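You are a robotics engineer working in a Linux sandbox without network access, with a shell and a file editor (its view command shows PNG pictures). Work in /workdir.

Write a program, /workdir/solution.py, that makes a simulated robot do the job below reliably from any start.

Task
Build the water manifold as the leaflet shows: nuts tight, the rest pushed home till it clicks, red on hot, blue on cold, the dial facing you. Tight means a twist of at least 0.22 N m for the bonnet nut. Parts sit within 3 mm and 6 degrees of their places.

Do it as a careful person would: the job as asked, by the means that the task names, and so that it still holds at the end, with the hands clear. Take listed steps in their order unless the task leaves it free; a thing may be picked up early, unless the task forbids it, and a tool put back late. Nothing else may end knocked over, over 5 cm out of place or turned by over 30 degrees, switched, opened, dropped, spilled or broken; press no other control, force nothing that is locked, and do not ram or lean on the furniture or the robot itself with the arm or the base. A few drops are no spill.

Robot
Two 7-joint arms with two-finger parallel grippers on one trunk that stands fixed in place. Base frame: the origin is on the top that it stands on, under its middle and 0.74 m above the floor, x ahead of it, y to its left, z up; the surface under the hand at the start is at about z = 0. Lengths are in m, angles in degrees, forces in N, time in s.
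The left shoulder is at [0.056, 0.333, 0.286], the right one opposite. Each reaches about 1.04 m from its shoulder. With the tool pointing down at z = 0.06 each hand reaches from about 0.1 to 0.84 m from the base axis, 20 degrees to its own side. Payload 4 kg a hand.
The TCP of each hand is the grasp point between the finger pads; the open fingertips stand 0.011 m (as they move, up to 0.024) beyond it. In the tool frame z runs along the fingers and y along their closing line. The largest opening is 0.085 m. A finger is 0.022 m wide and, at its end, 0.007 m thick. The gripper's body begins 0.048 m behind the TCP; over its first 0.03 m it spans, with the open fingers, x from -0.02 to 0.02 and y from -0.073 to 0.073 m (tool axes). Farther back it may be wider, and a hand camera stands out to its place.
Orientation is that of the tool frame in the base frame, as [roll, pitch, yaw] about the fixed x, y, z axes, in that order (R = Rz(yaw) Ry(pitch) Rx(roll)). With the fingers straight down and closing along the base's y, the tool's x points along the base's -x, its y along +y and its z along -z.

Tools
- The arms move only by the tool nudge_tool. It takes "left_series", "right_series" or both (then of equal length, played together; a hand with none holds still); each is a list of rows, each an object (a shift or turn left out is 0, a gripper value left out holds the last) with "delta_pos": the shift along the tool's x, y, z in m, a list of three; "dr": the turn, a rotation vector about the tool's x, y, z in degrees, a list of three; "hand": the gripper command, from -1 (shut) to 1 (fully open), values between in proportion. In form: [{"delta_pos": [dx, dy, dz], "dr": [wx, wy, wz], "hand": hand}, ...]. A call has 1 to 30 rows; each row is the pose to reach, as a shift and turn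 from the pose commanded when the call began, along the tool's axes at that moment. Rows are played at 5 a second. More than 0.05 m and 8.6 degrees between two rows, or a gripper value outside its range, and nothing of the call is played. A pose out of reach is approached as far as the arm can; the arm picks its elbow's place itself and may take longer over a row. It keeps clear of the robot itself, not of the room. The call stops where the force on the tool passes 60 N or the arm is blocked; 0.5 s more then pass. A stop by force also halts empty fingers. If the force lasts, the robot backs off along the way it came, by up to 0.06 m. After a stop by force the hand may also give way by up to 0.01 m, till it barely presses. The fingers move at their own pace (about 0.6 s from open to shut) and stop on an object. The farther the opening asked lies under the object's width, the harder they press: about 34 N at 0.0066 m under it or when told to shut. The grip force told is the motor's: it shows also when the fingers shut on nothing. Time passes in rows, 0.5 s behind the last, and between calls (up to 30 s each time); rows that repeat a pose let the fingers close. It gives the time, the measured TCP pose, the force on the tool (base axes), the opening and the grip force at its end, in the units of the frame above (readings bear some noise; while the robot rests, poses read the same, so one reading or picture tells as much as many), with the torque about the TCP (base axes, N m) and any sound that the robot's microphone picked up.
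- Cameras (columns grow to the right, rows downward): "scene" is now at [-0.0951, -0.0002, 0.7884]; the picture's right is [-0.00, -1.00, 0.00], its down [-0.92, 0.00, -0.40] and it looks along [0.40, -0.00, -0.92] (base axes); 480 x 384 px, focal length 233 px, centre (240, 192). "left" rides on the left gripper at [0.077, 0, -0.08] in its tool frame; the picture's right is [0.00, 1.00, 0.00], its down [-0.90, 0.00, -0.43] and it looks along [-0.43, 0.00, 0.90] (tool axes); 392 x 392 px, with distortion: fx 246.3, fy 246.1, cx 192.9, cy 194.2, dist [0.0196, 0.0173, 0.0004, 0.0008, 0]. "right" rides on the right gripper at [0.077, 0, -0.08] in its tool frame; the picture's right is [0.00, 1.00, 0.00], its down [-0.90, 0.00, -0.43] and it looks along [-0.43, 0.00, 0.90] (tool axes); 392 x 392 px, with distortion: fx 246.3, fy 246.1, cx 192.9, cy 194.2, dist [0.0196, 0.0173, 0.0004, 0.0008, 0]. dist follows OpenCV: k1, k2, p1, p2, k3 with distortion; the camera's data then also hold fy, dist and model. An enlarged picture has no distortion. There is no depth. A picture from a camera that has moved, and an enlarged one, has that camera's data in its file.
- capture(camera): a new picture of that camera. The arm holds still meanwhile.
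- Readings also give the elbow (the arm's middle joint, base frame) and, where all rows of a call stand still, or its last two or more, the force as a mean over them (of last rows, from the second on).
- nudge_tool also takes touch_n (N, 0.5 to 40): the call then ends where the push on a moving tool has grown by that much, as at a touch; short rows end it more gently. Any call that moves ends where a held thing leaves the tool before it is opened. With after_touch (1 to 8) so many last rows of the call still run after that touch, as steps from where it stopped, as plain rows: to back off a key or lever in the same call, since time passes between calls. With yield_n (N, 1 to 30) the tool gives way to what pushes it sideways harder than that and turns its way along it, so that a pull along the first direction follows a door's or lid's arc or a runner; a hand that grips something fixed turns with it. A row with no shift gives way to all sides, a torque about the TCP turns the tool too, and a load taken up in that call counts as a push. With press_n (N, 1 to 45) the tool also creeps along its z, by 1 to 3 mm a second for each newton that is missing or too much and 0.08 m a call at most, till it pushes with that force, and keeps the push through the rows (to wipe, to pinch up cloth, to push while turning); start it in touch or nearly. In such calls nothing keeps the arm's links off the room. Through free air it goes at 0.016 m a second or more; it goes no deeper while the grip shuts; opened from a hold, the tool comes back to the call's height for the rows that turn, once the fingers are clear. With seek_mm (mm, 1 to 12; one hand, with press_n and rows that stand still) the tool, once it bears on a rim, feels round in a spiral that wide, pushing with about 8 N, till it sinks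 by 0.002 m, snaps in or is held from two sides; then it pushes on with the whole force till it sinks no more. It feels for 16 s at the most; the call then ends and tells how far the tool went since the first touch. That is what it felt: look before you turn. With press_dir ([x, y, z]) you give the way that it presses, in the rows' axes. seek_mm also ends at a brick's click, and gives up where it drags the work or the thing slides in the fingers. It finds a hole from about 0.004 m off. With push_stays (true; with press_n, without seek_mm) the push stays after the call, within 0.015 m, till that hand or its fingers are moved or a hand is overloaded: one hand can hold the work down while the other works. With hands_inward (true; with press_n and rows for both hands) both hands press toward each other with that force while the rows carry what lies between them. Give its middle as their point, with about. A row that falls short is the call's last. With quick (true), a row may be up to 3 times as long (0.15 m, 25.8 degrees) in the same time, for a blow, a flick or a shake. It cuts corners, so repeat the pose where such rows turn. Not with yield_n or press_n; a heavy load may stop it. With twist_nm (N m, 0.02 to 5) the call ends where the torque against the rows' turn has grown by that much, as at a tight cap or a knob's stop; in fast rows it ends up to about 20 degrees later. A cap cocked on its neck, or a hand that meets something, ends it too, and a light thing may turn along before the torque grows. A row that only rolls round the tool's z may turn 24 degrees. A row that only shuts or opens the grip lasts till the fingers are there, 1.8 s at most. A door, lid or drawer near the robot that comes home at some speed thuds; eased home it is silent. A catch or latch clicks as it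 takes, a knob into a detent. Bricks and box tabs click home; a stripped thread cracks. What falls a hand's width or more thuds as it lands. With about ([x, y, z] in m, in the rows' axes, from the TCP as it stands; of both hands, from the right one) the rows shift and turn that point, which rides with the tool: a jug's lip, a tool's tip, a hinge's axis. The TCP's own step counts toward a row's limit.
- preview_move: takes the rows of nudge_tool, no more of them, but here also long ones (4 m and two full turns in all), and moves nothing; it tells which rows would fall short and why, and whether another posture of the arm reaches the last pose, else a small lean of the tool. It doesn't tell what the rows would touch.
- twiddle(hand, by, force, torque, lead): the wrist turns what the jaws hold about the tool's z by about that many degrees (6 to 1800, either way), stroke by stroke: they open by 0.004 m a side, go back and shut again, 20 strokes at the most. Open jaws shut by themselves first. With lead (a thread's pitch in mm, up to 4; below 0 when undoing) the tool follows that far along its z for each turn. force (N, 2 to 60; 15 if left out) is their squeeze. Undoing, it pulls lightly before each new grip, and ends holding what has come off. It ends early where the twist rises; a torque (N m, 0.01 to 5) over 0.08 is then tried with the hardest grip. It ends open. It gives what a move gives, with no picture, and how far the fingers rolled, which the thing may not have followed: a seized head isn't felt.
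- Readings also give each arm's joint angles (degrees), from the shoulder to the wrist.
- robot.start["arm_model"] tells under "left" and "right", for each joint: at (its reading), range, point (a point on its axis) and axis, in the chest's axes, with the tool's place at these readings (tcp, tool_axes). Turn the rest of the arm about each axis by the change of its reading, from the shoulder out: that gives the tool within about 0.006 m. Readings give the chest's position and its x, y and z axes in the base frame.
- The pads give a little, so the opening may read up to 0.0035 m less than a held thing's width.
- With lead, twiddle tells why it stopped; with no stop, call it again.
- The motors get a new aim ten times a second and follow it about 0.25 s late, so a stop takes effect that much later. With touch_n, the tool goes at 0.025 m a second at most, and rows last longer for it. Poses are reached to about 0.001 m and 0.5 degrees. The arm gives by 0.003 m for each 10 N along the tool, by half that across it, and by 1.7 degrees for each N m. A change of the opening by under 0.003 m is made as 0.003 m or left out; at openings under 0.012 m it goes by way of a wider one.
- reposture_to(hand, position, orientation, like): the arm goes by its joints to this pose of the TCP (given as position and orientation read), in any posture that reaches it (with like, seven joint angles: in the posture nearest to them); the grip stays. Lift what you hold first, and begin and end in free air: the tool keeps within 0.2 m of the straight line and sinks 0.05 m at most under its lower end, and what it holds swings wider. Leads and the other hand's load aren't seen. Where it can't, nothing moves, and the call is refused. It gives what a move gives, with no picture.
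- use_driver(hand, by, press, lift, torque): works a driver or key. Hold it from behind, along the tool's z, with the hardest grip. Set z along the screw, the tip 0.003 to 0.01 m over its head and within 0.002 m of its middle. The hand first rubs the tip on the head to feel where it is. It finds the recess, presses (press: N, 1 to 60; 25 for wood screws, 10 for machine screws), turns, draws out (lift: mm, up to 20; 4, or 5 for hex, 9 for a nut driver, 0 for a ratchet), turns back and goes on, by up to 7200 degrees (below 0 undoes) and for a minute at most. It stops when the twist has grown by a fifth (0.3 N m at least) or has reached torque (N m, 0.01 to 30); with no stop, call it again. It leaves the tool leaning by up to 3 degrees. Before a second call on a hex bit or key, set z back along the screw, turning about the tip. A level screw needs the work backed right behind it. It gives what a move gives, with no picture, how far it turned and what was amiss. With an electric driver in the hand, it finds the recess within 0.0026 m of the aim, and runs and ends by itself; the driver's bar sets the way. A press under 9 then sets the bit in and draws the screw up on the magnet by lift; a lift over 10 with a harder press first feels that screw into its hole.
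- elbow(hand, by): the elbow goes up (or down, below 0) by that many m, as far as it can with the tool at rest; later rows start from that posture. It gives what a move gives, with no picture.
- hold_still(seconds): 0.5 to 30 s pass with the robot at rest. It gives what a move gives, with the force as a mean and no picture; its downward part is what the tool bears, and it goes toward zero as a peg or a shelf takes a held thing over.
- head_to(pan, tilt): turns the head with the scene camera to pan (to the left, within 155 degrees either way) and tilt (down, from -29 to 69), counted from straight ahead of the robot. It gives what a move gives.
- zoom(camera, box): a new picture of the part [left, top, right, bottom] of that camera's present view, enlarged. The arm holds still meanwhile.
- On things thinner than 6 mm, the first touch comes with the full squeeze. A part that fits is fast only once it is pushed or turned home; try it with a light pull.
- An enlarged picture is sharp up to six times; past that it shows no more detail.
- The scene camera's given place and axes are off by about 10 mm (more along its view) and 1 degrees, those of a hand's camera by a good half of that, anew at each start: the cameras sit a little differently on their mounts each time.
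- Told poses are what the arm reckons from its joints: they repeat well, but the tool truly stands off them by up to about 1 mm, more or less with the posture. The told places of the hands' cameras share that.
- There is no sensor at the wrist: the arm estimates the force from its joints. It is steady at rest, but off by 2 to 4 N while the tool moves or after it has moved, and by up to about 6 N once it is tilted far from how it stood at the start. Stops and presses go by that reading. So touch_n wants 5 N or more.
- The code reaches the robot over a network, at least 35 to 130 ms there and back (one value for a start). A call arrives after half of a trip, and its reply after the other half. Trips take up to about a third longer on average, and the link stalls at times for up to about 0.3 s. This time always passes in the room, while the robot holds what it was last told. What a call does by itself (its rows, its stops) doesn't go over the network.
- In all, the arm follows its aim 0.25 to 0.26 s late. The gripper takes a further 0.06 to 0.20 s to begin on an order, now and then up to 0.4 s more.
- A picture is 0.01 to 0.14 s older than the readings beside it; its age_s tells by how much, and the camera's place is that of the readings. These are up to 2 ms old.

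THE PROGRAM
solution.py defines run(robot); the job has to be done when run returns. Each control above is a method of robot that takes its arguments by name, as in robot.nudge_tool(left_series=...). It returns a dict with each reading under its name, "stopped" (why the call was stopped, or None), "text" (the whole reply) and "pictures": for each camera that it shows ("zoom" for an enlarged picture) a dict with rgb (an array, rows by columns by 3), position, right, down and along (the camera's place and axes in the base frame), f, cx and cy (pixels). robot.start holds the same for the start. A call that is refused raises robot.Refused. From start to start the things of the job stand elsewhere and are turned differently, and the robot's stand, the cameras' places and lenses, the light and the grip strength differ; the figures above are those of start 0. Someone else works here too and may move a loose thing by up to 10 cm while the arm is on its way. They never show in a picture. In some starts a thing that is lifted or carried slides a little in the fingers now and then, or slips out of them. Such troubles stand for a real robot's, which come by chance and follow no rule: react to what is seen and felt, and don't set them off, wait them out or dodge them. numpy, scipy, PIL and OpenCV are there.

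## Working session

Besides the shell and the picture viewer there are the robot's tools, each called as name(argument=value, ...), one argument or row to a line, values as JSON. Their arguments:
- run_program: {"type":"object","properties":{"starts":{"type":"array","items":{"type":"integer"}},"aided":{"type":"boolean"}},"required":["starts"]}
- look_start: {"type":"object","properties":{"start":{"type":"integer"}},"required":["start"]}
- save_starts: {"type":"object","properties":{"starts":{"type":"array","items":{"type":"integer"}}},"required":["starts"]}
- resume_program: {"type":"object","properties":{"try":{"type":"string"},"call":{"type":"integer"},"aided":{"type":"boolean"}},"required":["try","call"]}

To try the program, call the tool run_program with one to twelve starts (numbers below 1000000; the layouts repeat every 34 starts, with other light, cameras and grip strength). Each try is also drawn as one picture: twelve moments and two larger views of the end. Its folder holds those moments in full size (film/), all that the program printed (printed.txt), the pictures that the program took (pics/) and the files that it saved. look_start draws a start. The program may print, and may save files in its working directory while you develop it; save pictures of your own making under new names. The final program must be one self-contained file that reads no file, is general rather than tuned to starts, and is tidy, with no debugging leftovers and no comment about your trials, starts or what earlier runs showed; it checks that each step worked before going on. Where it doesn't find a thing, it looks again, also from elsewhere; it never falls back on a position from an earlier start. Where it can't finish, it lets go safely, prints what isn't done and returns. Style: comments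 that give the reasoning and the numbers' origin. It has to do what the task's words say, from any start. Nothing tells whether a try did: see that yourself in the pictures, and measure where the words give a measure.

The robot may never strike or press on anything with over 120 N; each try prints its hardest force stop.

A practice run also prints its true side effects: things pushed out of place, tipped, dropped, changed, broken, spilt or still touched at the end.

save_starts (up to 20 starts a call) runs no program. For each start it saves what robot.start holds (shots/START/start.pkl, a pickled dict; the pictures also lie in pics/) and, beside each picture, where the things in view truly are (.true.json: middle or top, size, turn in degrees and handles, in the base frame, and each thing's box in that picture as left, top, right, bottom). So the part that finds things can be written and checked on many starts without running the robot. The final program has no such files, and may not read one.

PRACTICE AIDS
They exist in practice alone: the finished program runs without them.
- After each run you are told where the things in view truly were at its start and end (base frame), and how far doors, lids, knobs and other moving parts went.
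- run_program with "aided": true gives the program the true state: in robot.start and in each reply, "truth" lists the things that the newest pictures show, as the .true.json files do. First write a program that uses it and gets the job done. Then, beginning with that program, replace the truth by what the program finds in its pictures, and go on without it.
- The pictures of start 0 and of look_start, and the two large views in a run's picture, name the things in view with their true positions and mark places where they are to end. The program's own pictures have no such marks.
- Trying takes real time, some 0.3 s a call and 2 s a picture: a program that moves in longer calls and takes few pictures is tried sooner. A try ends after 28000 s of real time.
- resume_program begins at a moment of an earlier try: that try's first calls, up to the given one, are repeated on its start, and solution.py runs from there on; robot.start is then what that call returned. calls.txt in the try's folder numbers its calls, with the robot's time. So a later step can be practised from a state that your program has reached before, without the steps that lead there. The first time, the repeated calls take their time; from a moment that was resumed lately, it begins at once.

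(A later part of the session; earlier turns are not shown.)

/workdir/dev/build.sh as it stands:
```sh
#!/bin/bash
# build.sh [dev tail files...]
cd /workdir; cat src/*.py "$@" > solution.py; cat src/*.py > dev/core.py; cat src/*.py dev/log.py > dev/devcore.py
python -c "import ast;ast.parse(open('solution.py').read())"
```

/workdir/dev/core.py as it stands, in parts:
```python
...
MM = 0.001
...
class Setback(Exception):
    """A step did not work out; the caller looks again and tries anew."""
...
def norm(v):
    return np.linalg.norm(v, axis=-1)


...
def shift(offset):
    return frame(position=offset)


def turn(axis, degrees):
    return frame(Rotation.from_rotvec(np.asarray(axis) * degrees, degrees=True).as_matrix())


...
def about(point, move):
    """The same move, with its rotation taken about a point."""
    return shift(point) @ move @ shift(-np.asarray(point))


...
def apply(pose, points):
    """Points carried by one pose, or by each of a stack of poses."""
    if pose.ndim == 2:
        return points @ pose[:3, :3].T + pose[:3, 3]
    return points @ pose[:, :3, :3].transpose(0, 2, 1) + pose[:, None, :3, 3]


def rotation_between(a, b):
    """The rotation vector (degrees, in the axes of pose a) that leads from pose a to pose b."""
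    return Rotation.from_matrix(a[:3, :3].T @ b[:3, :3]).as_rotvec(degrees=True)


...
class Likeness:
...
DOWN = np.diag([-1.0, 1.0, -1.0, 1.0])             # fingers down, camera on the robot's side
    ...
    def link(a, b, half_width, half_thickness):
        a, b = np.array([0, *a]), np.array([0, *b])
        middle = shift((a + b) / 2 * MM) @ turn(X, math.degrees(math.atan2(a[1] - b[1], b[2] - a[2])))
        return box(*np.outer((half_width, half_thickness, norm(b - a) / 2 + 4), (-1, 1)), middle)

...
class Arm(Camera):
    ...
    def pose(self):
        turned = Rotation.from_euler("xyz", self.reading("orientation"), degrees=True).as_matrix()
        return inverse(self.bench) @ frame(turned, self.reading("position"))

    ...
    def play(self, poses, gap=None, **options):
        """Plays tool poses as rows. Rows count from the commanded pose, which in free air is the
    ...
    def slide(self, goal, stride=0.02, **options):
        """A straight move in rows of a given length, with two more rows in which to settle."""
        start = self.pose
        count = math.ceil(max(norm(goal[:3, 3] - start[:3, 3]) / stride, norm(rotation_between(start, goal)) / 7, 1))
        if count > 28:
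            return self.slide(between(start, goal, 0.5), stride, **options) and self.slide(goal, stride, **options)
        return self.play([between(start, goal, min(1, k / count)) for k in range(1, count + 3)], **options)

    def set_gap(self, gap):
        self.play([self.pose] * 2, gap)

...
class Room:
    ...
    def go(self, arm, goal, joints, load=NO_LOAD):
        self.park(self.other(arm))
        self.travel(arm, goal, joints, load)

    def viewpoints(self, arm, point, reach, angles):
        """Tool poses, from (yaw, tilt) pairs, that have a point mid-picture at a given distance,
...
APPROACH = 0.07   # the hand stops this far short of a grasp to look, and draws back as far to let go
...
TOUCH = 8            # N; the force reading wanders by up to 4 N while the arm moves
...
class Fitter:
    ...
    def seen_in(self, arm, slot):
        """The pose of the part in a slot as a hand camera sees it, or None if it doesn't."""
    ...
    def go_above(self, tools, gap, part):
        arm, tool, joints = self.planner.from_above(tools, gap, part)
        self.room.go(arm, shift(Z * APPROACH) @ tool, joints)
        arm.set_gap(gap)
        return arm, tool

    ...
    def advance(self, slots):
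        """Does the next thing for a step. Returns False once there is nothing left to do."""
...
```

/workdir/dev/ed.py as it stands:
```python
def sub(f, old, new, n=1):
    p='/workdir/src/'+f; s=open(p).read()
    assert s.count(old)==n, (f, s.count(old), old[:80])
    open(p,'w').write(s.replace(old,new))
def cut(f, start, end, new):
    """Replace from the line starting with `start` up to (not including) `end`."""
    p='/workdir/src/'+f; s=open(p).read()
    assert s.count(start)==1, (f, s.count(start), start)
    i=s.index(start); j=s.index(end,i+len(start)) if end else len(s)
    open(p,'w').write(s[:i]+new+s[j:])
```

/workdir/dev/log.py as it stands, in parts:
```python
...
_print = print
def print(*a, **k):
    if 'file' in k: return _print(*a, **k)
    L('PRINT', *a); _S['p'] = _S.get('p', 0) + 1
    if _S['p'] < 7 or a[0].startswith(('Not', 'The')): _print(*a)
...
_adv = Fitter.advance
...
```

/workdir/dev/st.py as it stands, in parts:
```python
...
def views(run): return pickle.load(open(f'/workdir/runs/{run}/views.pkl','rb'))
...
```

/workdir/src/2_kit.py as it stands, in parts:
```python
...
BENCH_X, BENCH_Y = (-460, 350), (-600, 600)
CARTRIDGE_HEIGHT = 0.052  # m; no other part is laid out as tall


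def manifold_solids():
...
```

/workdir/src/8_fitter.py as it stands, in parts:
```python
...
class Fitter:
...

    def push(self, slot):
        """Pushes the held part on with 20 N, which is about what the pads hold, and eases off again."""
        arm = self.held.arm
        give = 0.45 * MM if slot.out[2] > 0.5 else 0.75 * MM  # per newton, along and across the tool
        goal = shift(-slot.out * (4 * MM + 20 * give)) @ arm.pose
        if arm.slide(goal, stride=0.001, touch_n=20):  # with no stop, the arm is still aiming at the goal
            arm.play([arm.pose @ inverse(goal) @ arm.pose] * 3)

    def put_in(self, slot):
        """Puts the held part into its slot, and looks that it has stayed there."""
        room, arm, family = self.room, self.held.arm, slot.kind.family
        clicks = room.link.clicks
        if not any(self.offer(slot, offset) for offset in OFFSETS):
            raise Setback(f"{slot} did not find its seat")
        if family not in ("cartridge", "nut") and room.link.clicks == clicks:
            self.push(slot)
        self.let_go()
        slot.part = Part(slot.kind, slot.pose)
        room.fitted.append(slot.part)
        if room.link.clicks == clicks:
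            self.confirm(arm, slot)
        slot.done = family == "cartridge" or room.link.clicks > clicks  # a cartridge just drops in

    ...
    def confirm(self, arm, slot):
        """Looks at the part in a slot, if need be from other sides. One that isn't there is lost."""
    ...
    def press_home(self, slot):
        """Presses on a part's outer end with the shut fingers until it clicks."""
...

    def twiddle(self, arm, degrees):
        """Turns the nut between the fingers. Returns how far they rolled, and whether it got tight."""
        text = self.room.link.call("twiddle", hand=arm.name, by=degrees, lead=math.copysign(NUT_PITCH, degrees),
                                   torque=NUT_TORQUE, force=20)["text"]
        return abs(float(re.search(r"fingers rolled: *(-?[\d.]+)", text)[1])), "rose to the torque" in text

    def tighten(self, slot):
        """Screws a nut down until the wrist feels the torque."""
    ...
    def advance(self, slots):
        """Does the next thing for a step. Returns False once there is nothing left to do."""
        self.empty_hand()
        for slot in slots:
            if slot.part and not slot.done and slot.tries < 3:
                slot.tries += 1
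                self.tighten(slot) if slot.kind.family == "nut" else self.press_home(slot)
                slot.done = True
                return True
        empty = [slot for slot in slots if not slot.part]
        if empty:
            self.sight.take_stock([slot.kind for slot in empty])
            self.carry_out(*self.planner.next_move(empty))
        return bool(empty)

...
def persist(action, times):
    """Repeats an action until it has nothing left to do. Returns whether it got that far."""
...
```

View /workdir/runs/023_start10/film.png

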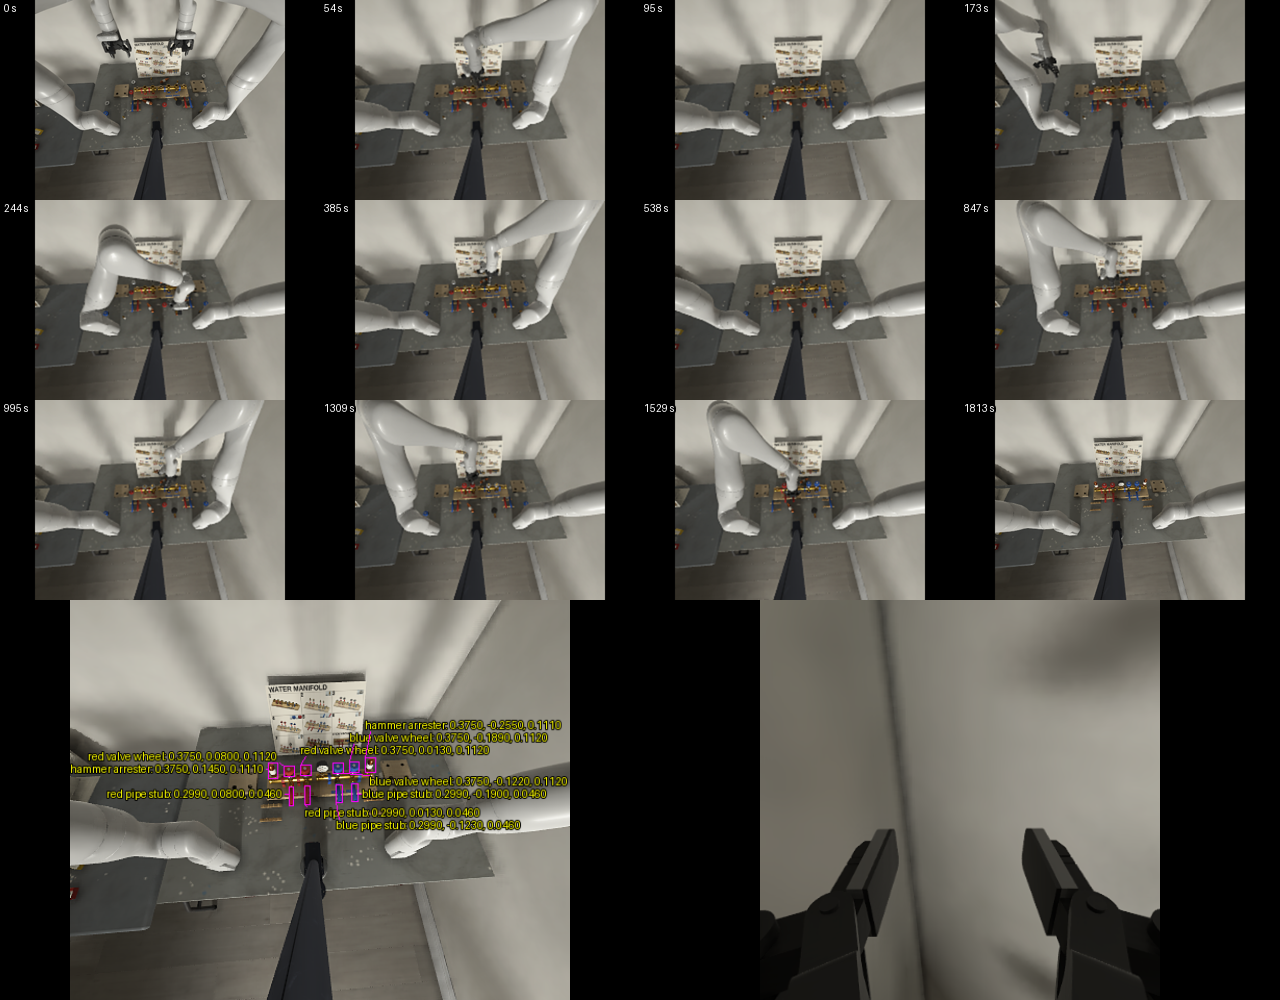

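```bash
cd /workdir && dev/py <<'E'
for r in ['023_start2','023_start5','023_start10','023_start1','021_start3','021_start4']:
    V=views(r); T=V['truth']
    g=[(n,t) for n in T for t in T[n] if 'gauge' in t.get('name','')]
    print(r,len(g),max(T), [(n,t.get('middle'),t.get('turn',t.get('turned'))) for n,t in g[-2:]])
print(g[-1])
E
tail -32 runs/023_start5/log.txt | cut -c1-200; ls runs/023_start5/film; cat src/3_vision.py | sed -n 1,200p
```

```text
023_start2 0 469 []
023_start5 0 468 []
023_start10 0 570 []
023_start1 204 415 [(406, None, None), (407, None, None)]
021_start3 0 457 []
021_start4 0 475 []
 454   1562   909    . nudge l n17 {'touch_n': 8} p[-232.5 -180.7   25.3] gap 66.0 f[-0.  -2.3 -0.1]
 455   1563   909    . nudge l n2  p[-232.5 -180.7   25.3] gap 50.0 f[ 0.3 -2.7 -0.4]
 455   1563   909    hold_at_rest Plan(3.3 left <pressure gauge face down [-260.3 -180.6   11. ] s0.71> w50 tilt 45/45)
 456   1563   910      . view left hold_at_rest
 456   1563   910      judge settle pressure gauge moved [-0.6 -0.3  0. ] turned [ 0.1  0.  -0. ] score 0.75 seen 1.00
 456   1563   910    =hold_at_rest Held([[40.8 -0.1 60.7] z[-0.71, -0.0, -0.7]] n65 True) 
 457   1565   911    . nudge l n6  p[-183.  -181.2   87. ] gap 50.0 f[-1.  -1.9 -1.2]
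 457   1565   911  =pick True 
 457   1565   911  put_in <gauge@-3>
 457   1565   911    offer <gauge@-3> (0, 0)
 457   1565   911      carry fn 0.028 [   0.    0. 1000.]
 457   1565   911        travel left [[ 14.3  -3.3 163.3] z[-0.71, 0.0, -0.7]] arr(7,) arr(145, 3)
 460   1579   920        measure_hold
 461   1579   920          . view left measure_hold
 461   1579   920          like moved [-0. -0. -0.] turned 0.0 score 0.87
 461   1579   920          like moved [-0.1  0.  -0. ] turned 0.6 score 0.87
 461   1579   920          like moved [-0.2  0.  -0.1] turned 0.6 score 0.87
 461   1579   920        =measure_hold view 
 461   1579   920      =carry ([[ 0.  -3.  63.6] z[0.0, 0.0, 1.0]], view) 
 461   1579   920      local_shift view list44
 461   1579   920      =local_shift [-0.5 -0.2  0. ] 
 462   1581   921      . nudge l n5 {'touch_n': 8} p[ 13.9  -3.3 155.1] gap 50.0 f[ 0.4 -1.8  2.1]
 463   1584   924      . nudge l n16 {'touch_n': 10} p[ 13.9  -3.4 135.6] gap 50.0 f[-0.1 -2.8  1.3]
 463   1584   924    =offer True 
 463   1584   924    push <gauge@-3>
 464   1588   925      . nudge l n15 {'touch_n': 20} p[ 14.4  -3.4 134.1] gap 50.0 f[ 0.8 -4.5  1.8] heard: snap stopped in row 12 (left hand)
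 464   1588   925    let_go
 465   1589   926      . nudge l n2  p[ 13.4  -2.2 133.8] gap 58.8 f[ 1.1 -0.3  1.5]
 466   1591   926      . nudge l n8  p[ 62.8  -1.9 183.3] gap 58.8 f[-0.4 -2.7  0.6]
 466   1591   926  withdraw
 466   1591   926    travel left [[ -17.1  285.2 1150.2] z[0.85, -0.0, 0.53]] arr(7,)
 468   1598   929  PRINT The manifold is built.
00_0s.png
01_42s.png
02_66s.png
03_112s.png
04_178s.png
05_274s.png
06_342s.png
07_646s.png
08_950s.png
09_1233s.png
10_1370s.png
11_1598s.png
# ------------------------------------------------------------------------------------------------
# Vision: models are placed by their colours first and then laid exactly on a picture's edges.
# ------------------------------------------------------------------------------------------------

def step(values, middle, width):
    """A soft step from 0 to 1."""
    return np.clip((values - middle) / width + 0.5, 0, 1)


def log_colour(rgb):
    """Log brightness and two log colour ratios: shade and exposure change only the first.
    The 10 that is added keeps the grain of dark pixels small."""
    red, green, blue = np.log(cv2.GaussianBlur(np.asarray(rgb, np.float32), (0, 0), 0.7) + 10).transpose(2, 0, 1)
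    return np.dstack([(red + green + blue) / 3, red - green, green - blue])


def colour_cast(rgb):
    """The tint of a picture's greys: its commonest colour, since most of the room is grey."""
    colours = log_colour(rgb).reshape(-1, 3)[::7]
    ratios = colours[(colours[:, 0] > 3.9) & (colours[:, 0] < 5.4), 1:]
    cast = np.median(ratios, axis=0)
    for reach in (0.2, 0.1, 0.07):
        cast = np.median(ratios[norm(ratios - cast) <= max(reach, norm(ratios - cast).min())], axis=0)
    return cast


class View:
    """An enlarged (so undistorted) picture with its camera's pose and what may block its sight."""

    def __init__(self, picture, camera, cast, blockers):
        self.camera, self.blockers = camera, blockers
        self.f = picture["f"]
        self.middle = np.array([picture["cx"], picture["cy"]]) - 0.5  # pixel 0 is centred at 0.5
        self.colours = log_colour(picture["rgb"]) - np.float32([0, *cast])
        self.size = np.array(self.colours.shape[1::-1])
        light, a, b = self.colours.transpose(2, 0, 1)
        strength, hue = np.hypot(a, b), np.degrees(np.arctan2(b, a))

        def tinted(centre, width, least):
            return step(strength, least, 0.2) * step(width - abs(hue - centre), 0, 10)

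        grey = 1 - step(strength, 0.3, 0.2)
        usual = np.median(light[grey > 0.5]) if (grey > 0.5).any() else np.median(light)
        # Measured hues: red -4, blue -128, copper 43, brass 75, and wood 60 at a third of the strength.
        self.materials = np.dstack([
            tinted(-8, 27, 0.45), tinted(-128, 35, 0.35), tinted(39, 20, 0.45), tinted(79, 20, 0.5),
            grey * (0.4 + 0.6 * step(light, usual + 0.1, 0.3)),
            grey * (0.2 + 0.8 * step(-light, 0.35 - usual, 0.3)),
            step(strength, 0.17, 0.1) * step(-strength, -0.65, 0.2) * step(30 - abs(hue - 60), 0, 10),
            1 - step(strength, 0.17, 0.1), np.ones_like(light)]).astype(np.float32)

    @property
    def eye(self):
        return self.camera[:3, 3]

    def project(self, points, camera=None):
        camera = self.camera if camera is None else camera
        local = (points - camera[:3, 3]) @ camera[:3, :3]
        return self.middle + self.f * local[..., :2] / np.maximum(local[..., 2:], 1e-3)

    def at_height(self, pixels, height):
        """The points that pixels show, if they are at this height."""
        rays = (pixels - self.middle) / self.f @ self.camera[:3, :2].T + self.camera[:3, 2]
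        return self.eye + rays * (height - self.eye[2]) / np.minimum(rays[..., 2:], -1e-3)

    def pixel_size(self, point):
        return norm(point - self.eye) / self.f

    def frames(self, points, border=2):
        pixels = self.project(points)
        return ((pixels >= border) & (pixels < self.size - border)).all(-1)

    def shows(self, points, blockers=()):
        """Which points are in the picture with nothing known in front of them."""
        shown = self.frames(points)
        if shown.any():
            shown[shown] = ~hidden([*self.blockers, *blockers], self.eye, points[shown])
        return shown

    def material_at(self, pixels, materials):
        u, v = np.moveaxis(np.clip(np.rint(pixels), 0, self.size - 1).astype(int), -1, 0)
        return self.materials[v, u, materials]

    def edge_profiles(self, pixels, normals, materials, reach):
        """How much of an edge of the given material there is at each step across each model point."""
        places = np.float32(pixels[:, None] + normals[:, None] * np.arange(-reach - 3, reach + 4)[:, None])
        colours = cv2.remap(self.colours, places, None, cv2.INTER_LINEAR, borderMode=cv2.BORDER_REPLICATE)
        change = norm(colours[:, 4:-2] - colours[:, 2:-4])
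        member = self.material_at(places, np.where(np.isin(materials, (PALE, DARK)), ANY, materials)[:, None])
        beside = np.maximum(member[:, :-6], member[:, 6:])
        # Grain gives changes of about 0.04, and a clear edge 0.2 or more.
        return change ** 2 / (change ** 2 + 0.12 ** 2) * (0.25 + 0.75 * beside), change


def climb(score, spread, rounds=7, samples=250):
    """Maximises a score of many trial vectors at once, by sampling ever closer round the best.
    The score is also told what share of the first spread is left."""
    chance = np.random.default_rng(0)
    best, root = np.zeros(len(spread)), np.diag(spread)
    for k in range(rounds):
        trials = best + chance.standard_normal((samples * (3 if k == 0 else 1), len(spread))) @ root.T
        trials[0] = best
        ranked = trials[np.argsort(-score(trials, 0.6 ** k))[:20]]
        best = ranked[:3].mean(0)
        scatter = (ranked - best).T @ (ranked - best) / len(ranked)
        root = np.linalg.cholesky(0.8 * scatter + 0.1 * root @ root.T + np.diag((spread * 1e-3) ** 2))
    return best


class EdgeMatch:
    """The edges of a model at one pose, and what a view shows across each of them."""

    def __init__(self, view, model, pose, blockers):
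        points, tangents, materials = model.edges(apply(inverse(pose), view.eye))
        placed = apply(pose, points)
        seen = view.shows(placed, blockers)
        self.view, self.share_seen = view, seen.mean()
        self.points, self.tangents, self.materials = points[seen], tangents[seen], materials[seen]
        self.pixels = view.project(placed[seen])
        along = view.project(placed[seen] + self.tangents @ pose[:3, :3].T * 1e-4) - self.pixels
        self.normals = unit(along)[:, ::-1] * (1, -1)

    def offsets(self, pose, camera=None):
        """How far each point lies across its edge when the model is at another pose (pixels)."""
        return ((self.view.project(apply(pose, self.points), camera) - self.pixels) * self.normals).sum(1)

    def profiles(self, reach):
        return self.view.edge_profiles(self.pixels, self.normals, self.materials, reach)

    def nearest(self, reach):
        """The offset of the likeliest edge at each point, to a fraction of a pixel, and its weight."""
        profile, change = self.profiles(reach + 1)
        left, middle, right = change[:, :-2], change[:, 1:-1], change[:, 2:]
        steps = np.arange(-reach, reach + 1)
        worth = profile[:, 1:-1] * (middle >= left) * (middle > right) * np.exp(-(steps / reach) ** 2)
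        at = np.arange(len(worth)), worth.argmax(1)
        fraction = 0.5 * (right[at] - left[at]) / np.maximum(2 * middle[at] - left[at] - right[at], 1e-6)
        return steps[at[1]] + np.clip(fraction, -0.5, 0.5), profile[:, 1:-1][at] * (worth[at] > 0)


class Likeness:
    """The edges of a held part just as one picture shows them, so free of its model's errors. A slide
    along the pads moves the part up or down the picture, so only the edges across that are kept."""

    def __init__(self, view, kind, pose):
        match = EdgeMatch(view, kind, pose, ())
        offset, weight = match.nearest(3) if len(match.points) else np.zeros((2, 0))
        across = match.normals @ view.camera[:3, :2].T @ pose[:3, :3]
        points = match.points + across * (offset * view.pixel_size(apply(pose, match.points)))[:, None]
        kept = (weight > 0.3) & (abs(match.normals[:, 1]) > 0.6)
        self.centre, self.outline = kind.centre, (points[kept], match.tangents[kept], match.materials[kept])

    def edges(self, _eye):
        return self.outline


def fit_edges(views, model, pose, freedoms, blockers=(), passes=(1.0, 0.3)):
    """Moves a model until its edges lie on those of the views.

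    Each freedom is a small move (shift and turn about the model's centre, in bench axes) as large
    as the doubt in that direction. Returns the pose, the share of the visible edges that are
    confirmed, and the share of the edges that are visible.
    """
    freedoms = np.array(freedoms, float)

    def displaced(amounts):
        return about(apply(pose, model.centre), small_move(amounts @ freedoms)) @ pose

    def linearise(amounts):
        matches = [EdgeMatch(view, model, displaced(amounts), blockers) for view in views]
        matches = [m for m in matches if len(m.points) >= 8]
        nudged = [displaced(amounts + 0.01 * e) for e in np.eye(len(freedoms))]
        return matches, [np.stack([m.offsets(p) * 100 for p in nudged], 1) for m in matches]

    amounts = np.zeros(len(freedoms))
    for share in passes:  # a search over all edges together cannot lock on to single wrong ones
        matches, slopes = linearise(amounts)
        if not matches:
            return pose, 0.0, 0.0
        slope = np.vstack(slopes)
        doubt = share * np.percentile(norm(slope), 80)
        reach = int(np.clip(2.5 * doubt, 4, 110))
        profile = np.vstack([m.profiles(reach)[0] for m in matches])
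        profile -= 0.5 * profile.mean(1, keepdims=True)
        rows = np.arange(len(profile))

        def score(trials, left):
            smooth = ndimage.gaussian_filter1d(profile, max(0.8, 0.25 * doubt * left), axis=1)
            at = np.clip(np.rint(trials @ slope.T) + reach, 0, 2 * reach).astype(int)
            return smooth[rows, at].mean(1) - 0.002 * ((amounts + trials) ** 2).sum(1)

        amounts = amounts + climb(score, np.full(len(freedoms), share))
    for reach in (4, 3, 2):
        matches, slopes = linearise(amounts)
        if not matches:
            return pose, 0.0, 0.0
        slope = np.vstack(slopes)
        offset, weight = map(np.concatenate, zip(*(m.nearest(reach) for m in matches)))
        change = np.zeros(len(freedoms))
        for _ in range(4):Traceback (most recent call last):
  File "/tmp/_s.py", line 6, in <module>
    print(g[-1])
          ~^^^^
IndexError: list index out of range
```

```bash
cd /workdir && ls runs/023_start1/ | grep state | tail -4; cat > /tmp/exp.py <<'E'
import glob as _g
RESUME=('023_start1',int(sorted(_g.glob('/workdir/runs/023_start1/state_*_adv.pk'))[-2].split('_')[-2]))
def EXPERIMENT(F):
    slot=F.steps[5][0]; room=F.room
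    slot.poses=np.array([slot.pose@turn(Z,18)])
    try: F.advance(F.steps[5])
    except Setback as e: print('Setback',e)
    _print('done',slot.done)
    def look(yaws):
      for arm in room.arms:
        for yaw,tilt in yaws:
            tools, joints, cost = room.viewpoints(arm, slot.part.centre+Z*0.02, 0.2, itertools.product(range(yaw-15,yaw+16,15),(tilt-10,tilt,tilt+10)))
            if np.isinf(cost.min()): continue
            room.go(arm, tools[cost.argmin()], joints[cost.argmin()])
            p=F.seen_in(arm,slot)
            _print(arm.name,yaw,tilt,None if p is None else rotation_between(slot.pose,p))
    look([(0,0),(0,-25),(60,0)])
    grip=apply(slot.pose,Z*0.062)
    arm,tool=F.go_above(np.array([shift(grip+Z*0.008)@turn(Z,yaw+18)@DOWN for yaw in (90,270)]),0.04,slot.part)
    arm.slide(tool,stride=0.005,touch_n=TOUCH); arm.set_gap(0)
    r=arm.play([turn(Z,0)@about(grip,turn(Z,-a))@arm.pose for a in (2,4,6,8,10,12,14,16,18,18,18)],twist_nm=0.4)
    _print(r,room.link.readings['text'][-700:])
    arm.set_gap(0.04); arm.slide(shift(Z*APPROACH)@arm.pose)
    look([(0,0)])
E
dev/build.sh dev/log.py /tmp/exp.py
```

```text
state_0358_adv.pk
state_0381_adv.pk
state_0395_adv.pk
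state_0413_adv.pk
```

resume_program(
  try="023_start1",
  call=395,
  aided=true,
)

```text
start 1: the program ran to its end; ended at 1391 s after 14 calls; force stops 0; side effects: none; picture: runs/024_start1/film.png
truly, at the start (base frame, m): valve cartridge middle [0.231, -0.072, 0.026], turned 88.0 degrees; valve cartridge middle [0.461, 0.175, 0.026], turned -40.0 degrees; valve cartridge middle [0.386, -0.292, 0.026], turned 140.0 degrees; bonnet nut middle [0.327, 0.165, 0.008], turned 168.0 degrees; red valve wheel middle [0.178, -0.028, 0.01], turned -81.0 degrees; red pipe stub middle [0.188, -0.307, 0.016], turned -90.0 degrees; bonnet nut middle [0.396, 0.087, 0.008], turned -135.0 degrees; red valve wheel middle [0.035, -0.171, 0.01], turned -3.0 degrees; red pipe stub middle [0.188, 0.099, 0.016], turned -90.0 degrees; blue valve wheel middle [0.252, 0.252, 0.01], turned -180.0 degrees; blue pipe stub middle [0.188, -0.351, 0.016], turned -90.0 degrees; bonnet nut middle [0.209, -0.22, 0.008], turned -75.0 degrees; blue pipe stub middle [0.188, 0.143, 0.016], turned -90.0 degrees; hammer arrester middle [0.354, 0.362, 0.013], turned 64.0 degrees; hammer arrester middle [0.047, -0.471, 0.013], turned 127.0 degrees; pressure gauge middle [0.278, -0.572, 0.011], turned -134.0 degrees
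truly, at the end (base frame, m): valve cartridge middle [0.325, 0.03, 0.088], turned 169.0 degrees; bonnet nut middle [0.325, 0.03, 0.082], turned -2.0 degrees; red valve wheel middle [0.325, 0.03, 0.112], turned 132.0 degrees; red pipe stub middle [0.249, -0.037, 0.046], turned 90.0 degrees; bonnet nut middle [0.325, -0.037, 0.082], turned 54.0 degrees; red valve wheel middle [0.326, -0.037, 0.112], turned -148.0 degrees; red pipe stub middle [0.249, 0.03, 0.046], turned 90.0 degrees; blue valve wheel middle [0.325, -0.173, 0.112], turned 145.0 degrees; blue pipe stub middle [0.249, -0.24, 0.046], turned -90.0 degrees; bonnet nut middle [0.325, -0.173, 0.082], turned 117.0 degrees; blue valve wheel middle [0.325, -0.239, 0.112], turned -67.0 degrees; blue pipe stub middle [0.249, -0.173, 0.046], turned 90.0 degrees; hammer arrester middle [0.325, 0.095, 0.111], turned 67.0 degrees; hammer arrester middle [0.325, -0.305, 0.111], turned -48.0 degrees; pressure gauge middle [0.485, -0.505, 0.011], turned -150.0 degrees; manifold leaflet middle [0.57, -0.114, 0.133], turned -87.0 degrees
done False
Traceback (most recent call last):
  File "solution.py", line 2470, in run
    try: (_resume if RESUME else _run)(robot)
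         ~~~~~~~~~~~~~~~~~~~~~~~~~~~~~^^^^^^^
  File "solution.py", line 2467, in _resume
    if 'EXPERIMENT' in globals(): return EXPERIMENT(F)
                                         ~~~~~~~~~~^^^
  File "solution.py", line 2498, in EXPERIMENT
    look([(0,0),(0,-25),(60,0)])
    ~~~~^^^^^^^^^^^^^^^^^^^^^^^^
  File "solution.py", line 2493, in look
    tools, joints, cost = room.viewpoints(arm, slot.part.centre+Z*0.02, 0.2, itertools.product(range(yaw-15,yaw+16,15),(tilt-10,tilt,tilt+10)))
                                               ^^^^^^^^^^^^^^^^
AttributeError: 'NoneType' object has no attribute 'centre'

calls 409 clock 1391 real 651
```

```bash
cd /workdir && cut -c1-220 runs/024_start1/log.txt | head -40; echo ....; grep -n -E "next_move|^ *39[0-9]" runs/023_start1/log.txt | tail -16 | cut -c1-200
```

```text
 395   1343   612  take_stock (pressure gauge)
 395   1343   612  =take_stock  missing []
 395   1343   612  next_move (<gauge@-3>)
 395   1343   633  =next_move (Plan(0.0 right <pressure gauge face down [ 159.4 -399.6   11. ] s0.76> w50 tilt 0/0), None) 
 395   1343   633  pick Plan(0.0 right <pressure gauge face down [ 159.4 -399.6   11. ] s0.76> w50 tilt 0/0)
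 395   1343   633    travel right [[ 143.3 -408.9   93.7] z[-0.0, 0.0, -1.0]] arr(7,) arr(0, 3)
 397   1366   639    . view right pick
 398   1368   640    . nudge r n3  p[ 143.2 -409.2   93.6] gap 66.4 f[ 2.  -0.  -0.6]
 399   1372   641    . nudge r n16 {'touch_n': 8} p[ 143.2 -408.6   23.6] gap 66.4 f[ 1.4 -1.   0.2]
 400   1374   641    . nudge r n2  p[ 143.3 -408.7   23.9] gap 49.9 f[ 1.4 -0.8  0.2]
 400   1374   641    hold_at_rest Plan(0.0 right <pressure gauge face down [ 159.3 -399.7   11. ] s0.76> w50 tilt 0/0)
 401   1374   642      . view right hold_at_rest
 401   1374   642      judge settle pressure gauge moved [0.  0.2 0. ] turned [-0.2  0.   0. ] score 0.71 seen 1.00
 401   1374   642    =hold_at_rest Held([[61.8 -0.1 13. ] z[-1.0, 0.0, -0.0]] n75 True) 
 402   1376   643    . nudge r n6  p[ 142.9 -408.4  105.5] gap 49.9 f[ 1.5  0.2 -2.5]
 402   1376   643  =pick True 
 402   1376   643  put_down fn
 402   1376   643    carry fn 0.07 [   0.    0. 1000.]
 402   1376   643      travel right [[ 150.7 -384.    93.9] z[0.0, -0.0, -1.0]] arr(7,) arr(145, 3)
 403   1381   646      measure_hold
 404   1381   646        . view right measure_hold
 404   1381   646        like moved [ 0. -0. -0.] turned 0.0 score 0.75
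 404   1381   646        like moved [ 0.1 -0.2 -1.3] turned 0.9 score 0.80
 404   1381   646        like moved [ 0.3 -0.4 -0.9] turned 0.7 score 0.80
 404   1381   646      =measure_hold view 
 404   1381   646    =carry ([[ 181.7 -437.6   11. ] z[-0.5, 0.87, 0.0]], view) 
 405   1385   648    . nudge r n15 {'touch_n': 8} p[ 151.5 -384.1   28.6] gap 49.9 f[ 1.7 -0.2 -1.4]
 406   1387   649    . nudge r n8 {'touch_n': 8} p[ 150.9 -384.1   24. ] gap 49.9 f[ 1.8  0.2 -0.2]
 406   1387   649    let_go
 407   1388   650      . nudge r n2  p[ 150.7 -384.1   23. ] gap 58.7 f[ 1.9  0.3 -0.5]
 408   1391   650      . nudge r n8  p[ 150.2 -383.4   93.1] gap 58.7 f[ 0.7  0.8 -1.1]
 409   1391   651    . view right put_down
 409   1391   651  Traceback (most recent call last):
  File "solution.py", line 2470, in run
    try: (_resume if RESUME else _run)(robot)
         ~~~~~~~~~~~~~~~~~~~~~~~~~~~~~^^^^^^^
  File "solution.py", line 2467, in _resume
    if 'EXPERIMENT' in globals(): return EXPERIMENT(F)
                                         ~~~~~~~~~~^^^
  File "solution.py", line 2498, in EXPERIMENT
....
828: 390   1334   785        like moved [-0.5 -0.5  0.1] turned 0.4 score 0.79
829: 390   1334   785      =measure_hold view 
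830: 390   1334   785    =carry ([[ 197.6 -378.3   11. ] z[-0.87, -0.5, 0.0]], view) 
831: 391   1338   787    . nudge r n16 {'touch_n': 8} p[ 144.4 -407.5   31. ] gap 49.3 f[ 1.5 -0.2 -1.6]
832: 392   1340   788    . nudge r n8 {'touch_n': 8} p[ 145.3 -407.7   26.2] gap 49.3 f[ 1.4 -0.2 -0.6]
833: 392   1340   788    let_go
834: 393   1341   788      . nudge r n2  p[ 145.2 -407.7   26.1] gap 58.3 f[ 1.4 -0.  -1. ]
835: 394   1343   789      . nudge r n8  p[ 158.4 -395.6   93.7] gap 58.3 f[ 1.   0.6 -0.8]
836: 395   1343   789    . view right put_down
837: 395   1343   790  take_stock (pressure gauge)
838: 395   1343   790  =take_stock  missing []
839: 395   1343   790  next_move (<gauge@-3>)
840: 395   1343   791  =next_move (Plan(4.4 right <pressure gauge face down [ 159.4 -399.6   11. ] s0.76> w50 tilt 45/47), <gauge@-3>) 
841: 395   1343   791  pick Plan(4.4 right <pressure gauge face down [ 159.4 -399.6   11. ] s0.76> w50 tilt 45/47)
842: 395   1343   791    travel right [[  86.5 -424.1   74.7] z[0.68, 0.18, -0.71]] arr(7,) arr(0, 3)
843: 399   1354   796    . view right pick
```

```bash
cd /workdir && python - <<'E'
s=open('/tmp/exp.py').read()
s=s.replace("""    try: F.advance(F.steps[5])
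    except Setback as e: print('Setback',e)
""","""    for _ in range(4):
        try: F.advance(F.steps[5])
        except Setback as e: print('Setback',e)
        if slot.part: break
""")
open('/tmp/exp.py','w').write(s)
E
dev/build.sh dev/log.py /tmp/exp.py
```

```text
(no output)
```

resume_program(
  try="023_start1",
  call=395,
  aided=true,
)

```text
start 1: the program ran to its end; ended at 1518 s after 66 calls; force stops 0; side effects: none; picture: runs/025_start1/film.png
truly, at the start (base frame, m): valve cartridge middle [0.231, -0.072, 0.026], turned 88.0 degrees; valve cartridge middle [0.461, 0.175, 0.026], turned -40.0 degrees; valve cartridge middle [0.386, -0.292, 0.026], turned 140.0 degrees; bonnet nut middle [0.327, 0.165, 0.008], turned 168.0 degrees; red valve wheel middle [0.178, -0.028, 0.01], turned -81.0 degrees; red pipe stub middle [0.188, -0.307, 0.016], turned -90.0 degrees; bonnet nut middle [0.396, 0.087, 0.008], turned -135.0 degrees; red valve wheel middle [0.035, -0.171, 0.01], turned -3.0 degrees; red pipe stub middle [0.188, 0.099, 0.016], turned -90.0 degrees; blue valve wheel middle [0.252, 0.252, 0.01], turned -180.0 degrees; blue pipe stub middle [0.188, -0.351, 0.016], turned -90.0 degrees; bonnet nut middle [0.209, -0.22, 0.008], turned -75.0 degrees; blue pipe stub middle [0.188, 0.143, 0.016], turned -90.0 degrees; hammer arrester middle [0.354, 0.362, 0.013], turned 64.0 degrees; hammer arrester middle [0.047, -0.471, 0.013], turned 127.0 degrees; pressure gauge middle [0.278, -0.572, 0.011], turned -134.0 degrees
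truly, at the end (base frame, m): bonnet nut middle [0.325, 0.03, 0.082], turned -2.0 degrees; red valve wheel middle [0.325, 0.03, 0.112], turned 132.0 degrees; red pipe stub middle [0.249, -0.037, 0.046], turned 90.0 degrees; bonnet nut middle [0.325, -0.037, 0.082], turned 54.0 degrees; red valve wheel middle [0.326, -0.037, 0.112], turned -148.0 degrees; red pipe stub middle [0.249, 0.03, 0.046], turned 90.0 degrees; bonnet nut middle [0.325, -0.24, 0.082], turned -85.0 degrees; blue valve wheel middle [0.325, -0.173, 0.112], turned 145.0 degrees; blue pipe stub middle [0.249, -0.24, 0.046], turned -90.0 degrees; bonnet nut middle [0.325, -0.173, 0.082], turned 117.0 degrees; blue valve wheel middle [0.325, -0.239, 0.112], turned -67.0 degrees; blue pipe stub middle [0.249, -0.173, 0.046], turned 90.0 degrees; hammer arrester middle [0.325, 0.095, 0.111], turned 67.0 degrees; hammer arrester middle [0.325, -0.305, 0.111], turned -48.0 degrees; pressure gauge middle [0.325, -0.108, 0.107], turned -72.0 degrees; manifold leaflet middle [0.57, -0.114, 0.133], turned -87.0 degrees
done True
left 0 0 [ 0.   0.  17.6]
left 0 -25 [ 0.   0.  17.8]
left 60 0 [ 0.   0.  17.8]
right 0 0 [ 0.   0.  17.7]
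right 0 -25 [ 0.  0. 18.]
right 60 0 [ 0.   0.  17.8]
False t angles: [1.6, -12.3, 0.5, 35.6, 1.5, 34.5, 89.3]
left_elbow: [-0.029, 0.338, 0.6968]
right_position: [0.3245, -0.1078, 0.133]
right_orientation: [-179.9, 0.2, -72.6]
right_force: [2.6, -0.6, -0.4]
right_wrist_torque: [-0.1, 0.33, 0.11]
right_finger_gap: 0.022
right_gripper_force: 40.8
right_joint angles: [40.8, 19.6, 1.4, 120.1, -1.0, 40.2, -111.2]
right_elbow: [0.17, -0.2421, 0.6821]
right joints allow a turn about the tool's z of: [140.0, -360.0]
chest position: [-0.0002, 0.0001, 0.2858]
chest axes: [[1.0, 0.0, 0.0], [0.0, 1.0, 0.0], [0.0, 0.0, 1.0]]
head pan, tilt: [-7.2, 68.8]
stopped in row 3 (right hand): the torque grew by the amount asked; the commanded pose is now the measured one
left 0 0 [ 0.   0.  17.5]
right 0 0 [ 0.   0.  17.7]
calls 461 clock 1518 real 82
```

```bash
cd /workdir && python - <<'E'
import sys; sys.path.insert(0,'dev')
from ed import *
f='8_fitter.py'
sub(f,'''    def push(self, slot):
        """Pushes the held part on with 20 N, which is about what the pads hold, and eases off again."""
        arm = self.held.arm
''','''    def push(self, arm, slot):
        """Pushes a gripped part on with 20 N, which is about what the pads hold, and eases off again."""
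''')
sub(f,'''        if family not in ("cartridge", "nut") and room.link.clicks == clicks:
            self.push(slot)
''','''        if family in ("wheel", "stub", "arrester") and room.link.clicks == clicks:
            self.push(arm, slot)
''')
sub(f,'''    def twiddle(self, arm, degrees):''','''    def seat_gauge(self, slot):
        """Once the gauge has clicked it can't be turned. So while it stands loose, it is gripped anew by
        its two flat faces, which turns the dial square to the front, and only then pushed home."""
        link, gap = self.room.link, 0.045
        tools = [shift(apply(slot.pose, Z * 0.071)) @ turn(Z, yaw) @ DOWN for yaw in (90, 270)]
        arm, tool = self.go_above(np.array(tools), gap, slot.part)
        clicks = link.clicks
        if arm.slide(tool, stride=0.005, touch_n=TOUCH):
            arm.set_gap(0)
            if abs(arm.gap - DIAL_THICKNESS) < 1.5 * MM:  # 4 degrees askew, it would hold the pads that far apart
                self.push(arm, slot)
            arm.set_gap(gap)
        arm.slide(shift(Z * APPROACH) @ arm.pose, stride=0.012)
        askew = norm(rotation_between(slot.pose, self.confirm(arm, slot)))
        print(f"The dial is {askew:.1f} degrees from facing the front.")
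        if askew > 6:
            raise Setback("the dial does not face the front")
        if link.clicks == clicks:
            self.press_home(slot)

    def twiddle(self, arm, degrees):''')
sub(f,'''                self.tighten(slot) if slot.kind.family == "nut" else self.press_home(slot)
''','''                {"nut": self.tighten, "gauge": self.seat_gauge}.get(slot.kind.family, self.press_home)(slot)
''')
sub('2_kit.py','''CARTRIDGE_HEIGHT = 0.052  # m; no other part is laid out as tall
''','''CARTRIDGE_HEIGHT = 0.052  # m; no other part is laid out as tall
DIAL_THICKNESS = 0.022    # m
''')
E
cat > /tmp/exp.py <<'E'
RESUME=('023_start1',395)
def EXPERIMENT(F):
    slot=F.steps[5][0]; room=F.room
    slot.poses=np.array([slot.pose@turn(Z,-14)])
    persist(lambda: F.advance(F.steps[5]),6)
    _print('done',slot.done)
E
dev/build.sh dev/log.py /tmp/exp.py; grep -h "heard" runs/02[1-5]*/log.txt | sed 's/.*heard: //; s/ stopped.*//' | sort | uniq -c
```

```text
     84 snap
```

resume_program(
  try="023_start1",
  call=395,
  aided=true,
)

```text
start 1: the program ran to its end; ended at 1433 s after 40 calls; force stops 0; side effects: none; picture: runs/026_start1/film.png
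truly, at the start (base frame, m): valve cartridge middle [0.231, -0.072, 0.026], turned 88.0 degrees; valve cartridge middle [0.461, 0.175, 0.026], turned -40.0 degrees; valve cartridge middle [0.386, -0.292, 0.026], turned 140.0 degrees; bonnet nut middle [0.327, 0.165, 0.008], turned 168.0 degrees; red valve wheel middle [0.178, -0.028, 0.01], turned -81.0 degrees; red pipe stub middle [0.188, -0.307, 0.016], turned -90.0 degrees; bonnet nut middle [0.396, 0.087, 0.008], turned -135.0 degrees; red valve wheel middle [0.035, -0.171, 0.01], turned -3.0 degrees; red pipe stub middle [0.188, 0.099, 0.016], turned -90.0 degrees; blue valve wheel middle [0.252, 0.252, 0.01], turned -180.0 degrees; blue pipe stub middle [0.188, -0.351, 0.016], turned -90.0 degrees; bonnet nut middle [0.209, -0.22, 0.008], turned -75.0 degrees; blue pipe stub middle [0.188, 0.143, 0.016], turned -90.0 degrees; hammer arrester middle [0.354, 0.362, 0.013], turned 64.0 degrees; hammer arrester middle [0.047, -0.471, 0.013], turned 127.0 degrees; pressure gauge middle [0.278, -0.572, 0.011], turned -134.0 degrees
truly, at the end (base frame, m): bonnet nut middle [0.325, 0.03, 0.082], turned -2.0 degrees; red valve wheel middle [0.325, 0.03, 0.112], turned 132.0 degrees; red pipe stub middle [0.249, -0.037, 0.046], turned 90.0 degrees; red valve wheel middle [0.326, -0.037, 0.112], turned -148.0 degrees; red pipe stub middle [0.249, 0.03, 0.046], turned 90.0 degrees; bonnet nut middle [0.325, -0.24, 0.082], turned -85.0 degrees; blue valve wheel middle [0.325, -0.173, 0.112], turned 145.0 degrees; blue pipe stub middle [0.249, -0.24, 0.046], turned -90.0 degrees; bonnet nut middle [0.325, -0.173, 0.082], turned 117.0 degrees; blue valve wheel middle [0.325, -0.239, 0.112], turned -67.0 degrees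; blue pipe stub middle [0.249, -0.173, 0.046], turned 90.0 degrees; hammer arrester middle [0.325, 0.095, 0.111], turned 67.0 degrees; hammer arrester middle [0.325, -0.305, 0.111], turned -48.0 degrees; pressure gauge middle [0.325, -0.108, 0.107], turned -89.0 degrees; manifold leaflet middle [0.57, -0.114, 0.133], turned -87.0 degrees
The dial is 0.1 degrees from facing the front.
done True
calls 435 clock 1433 real 54
```

```bash
cd /workdir && sed -n '/put_in/,$p' runs/026_start1/log.txt | cut -c1-180 | tail -42
```

```text
 417   1396    33    offer <gauge@-3> (0, 0)
 417   1396    33      carry fn 0.028 [   0.    0. 1000.]
 417   1396    33        travel right [[ 13.4  -8.5 162.9] z[-0.65, 0.35, -0.68]] arr(7,) arr(145, 3)
 421   1407    40        measure_hold
 422   1407    41          . view right measure_hold
 422   1407    41          like moved [ 0.  0. -0.] turned 0.0 score 0.72
 422   1407    41          like moved [ 0.1  0.3 -1.1] turned 0.1 score 0.83
 422   1407    41          like moved [ 0.2  0.3 -1.1] turned 0.1 score 0.83
 422   1407    41        =measure_hold view 
 422   1407    41      =carry ([[ 0.  -3.  63.6] z[0.0, 0.0, 1.0]], view) 
 422   1407    41      local_shift view list44
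 422   1407    41      =local_shift [-0.4  0.3  0. ] 
 423   1409    42      . nudge r n5 {'touch_n': 8} p[ 13.3  -8.7 153.3] gap 49.5 f[ 0.7  1.4 -1.4]
 424   1412    44      . nudge r n15 {'touch_n': 10} p[ 13.1  -8.  136.3] gap 49.5 f[ 0.2 -0.2  1.6]
 424   1412    44    =offer True 
 424   1412    44    let_go
 425   1414    45      . nudge r n2  p[ 12.9  -7.8 134.9] gap 58.7 f[-0.6 -0.1 -0.6]
 426   1416    46      . nudge r n8  p[ 57.9 -31.9 182.5] gap 58.7 f[ 0.6 -0.  -1.2]
 426   1416    46    confirm right <gauge@-3>
 426   1416    46      seen_in right <gauge@-3>
 427   1416    46        . view right seen_in
 427   1416    46        judge seen_in pressure gauge moved [ 0.   0.1 -0.9] turned [  0.   0. -13.] score 0.81 seen 0.86
 427   1416    46      =seen_in [[ 0.  -2.9 64.2] z[0.0, 0.0, 1.0]] 
 427   1416    46    =confirm [[ 0.  -2.9 64.2] z[0.0, 0.0, 1.0]] 
 427   1416    46  seat_gauge <gauge@-3>
 427   1416    46    go_above arr(2, 4, 4) 0.045 <pressure gauge leaning [  0.  -3. 107.] s1.00>
 427   1416    46      travel right [[  0.   -3.  204.6] z[0.0, 0.0, -1.0]] arr(7,) arr(0, 3)
 429   1421    48      . nudge r n2  p[  0.1  -3.2 205.2] gap 44.9 f[ 1.2 -0.8 -0.9]
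 429   1421    48    =go_above (right, [[  0.   -3.  134.6] z[0.0, 0.0, -1.0]]) 
 430   1426    49    . nudge r n17 {'touch_n': 8} p[  0.1  -3.3 134.2] gap 44.9 f[ 2.3 -1.   0.3]
 431   1427    50    . nudge r n2  p[  0.4  -3.  134.3] gap 22.0 f[ 1.8 -1.4 -0. ]
 431   1427    50    push right <gauge@-3>
 432   1430    52      . nudge r n15 {'touch_n': 20} p[  0.3  -2.6 133. ] gap 22.0 f[ 2.6 -0.2  0.2] heard: snap stopped in row 10 (right hand)
 433   1431    52    . nudge r n2  p[  0.4  -2.9 134.2] gap 45.1 f[ 2.4 -0.5  0.1]
 434   1433    53    . nudge r n8  p[  0.   -3.4 204.1] gap 45.1 f[ 1.5 -0.2 -1.3]
 434   1433    53    confirm right <gauge@-3>
 434   1433    53      seen_in right <gauge@-3>
 435   1433    54        . view right seen_in
 435   1433    54        judge seen_in pressure gauge moved [ 0.  -0.  -1.8] turned [0.  0.  0.1] score 0.91 seen 0.96
 435   1433    54      =seen_in [[ 0.  -3.  63.3] z[0.0, 0.0, 1.0]] 
 435   1433    54    =confirm [[ 0.  -3.  63.3] z[0.0, 0.0, 1.0]] 
 435   1433    54    PRINT The dial is 0.1 degrees from facing the front.
```

```bash
cd /workdir && dev/build.sh dev/log.py; cat > dev/scan.sh <<'E'
#!/bin/bash
for r in "$@"; do echo "== $r  PH $(grep -c 'press_home <' $r/log.txt) PD $(grep -c 'put_down fn' $r/log.txt) offers $(grep -c ' offer <' $r/log.txt) REF $(grep -c REFUSED $r/log.txt) snaps $(grep -c 'heard: snap' $r/log.txt) nuts $(grep -h 'fingers rolled' $r/log.txt | sed 's/.*fingers rolled: //' | cut -d. -f1 | tr '\n' ' ') $(grep -h 'heard' $r/log.txt | sed 's/.*heard: //; s/ stopped.*//' | grep -v '^snap$' | tr '\n' ' ')"; grep -n -E "PRINT" $r/log.txt | grep -v -E "is built|dial is 0" | cut -c1-150 | head -12; done
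E
chmod +x dev/scan.sh
```

```text
(no output)
```

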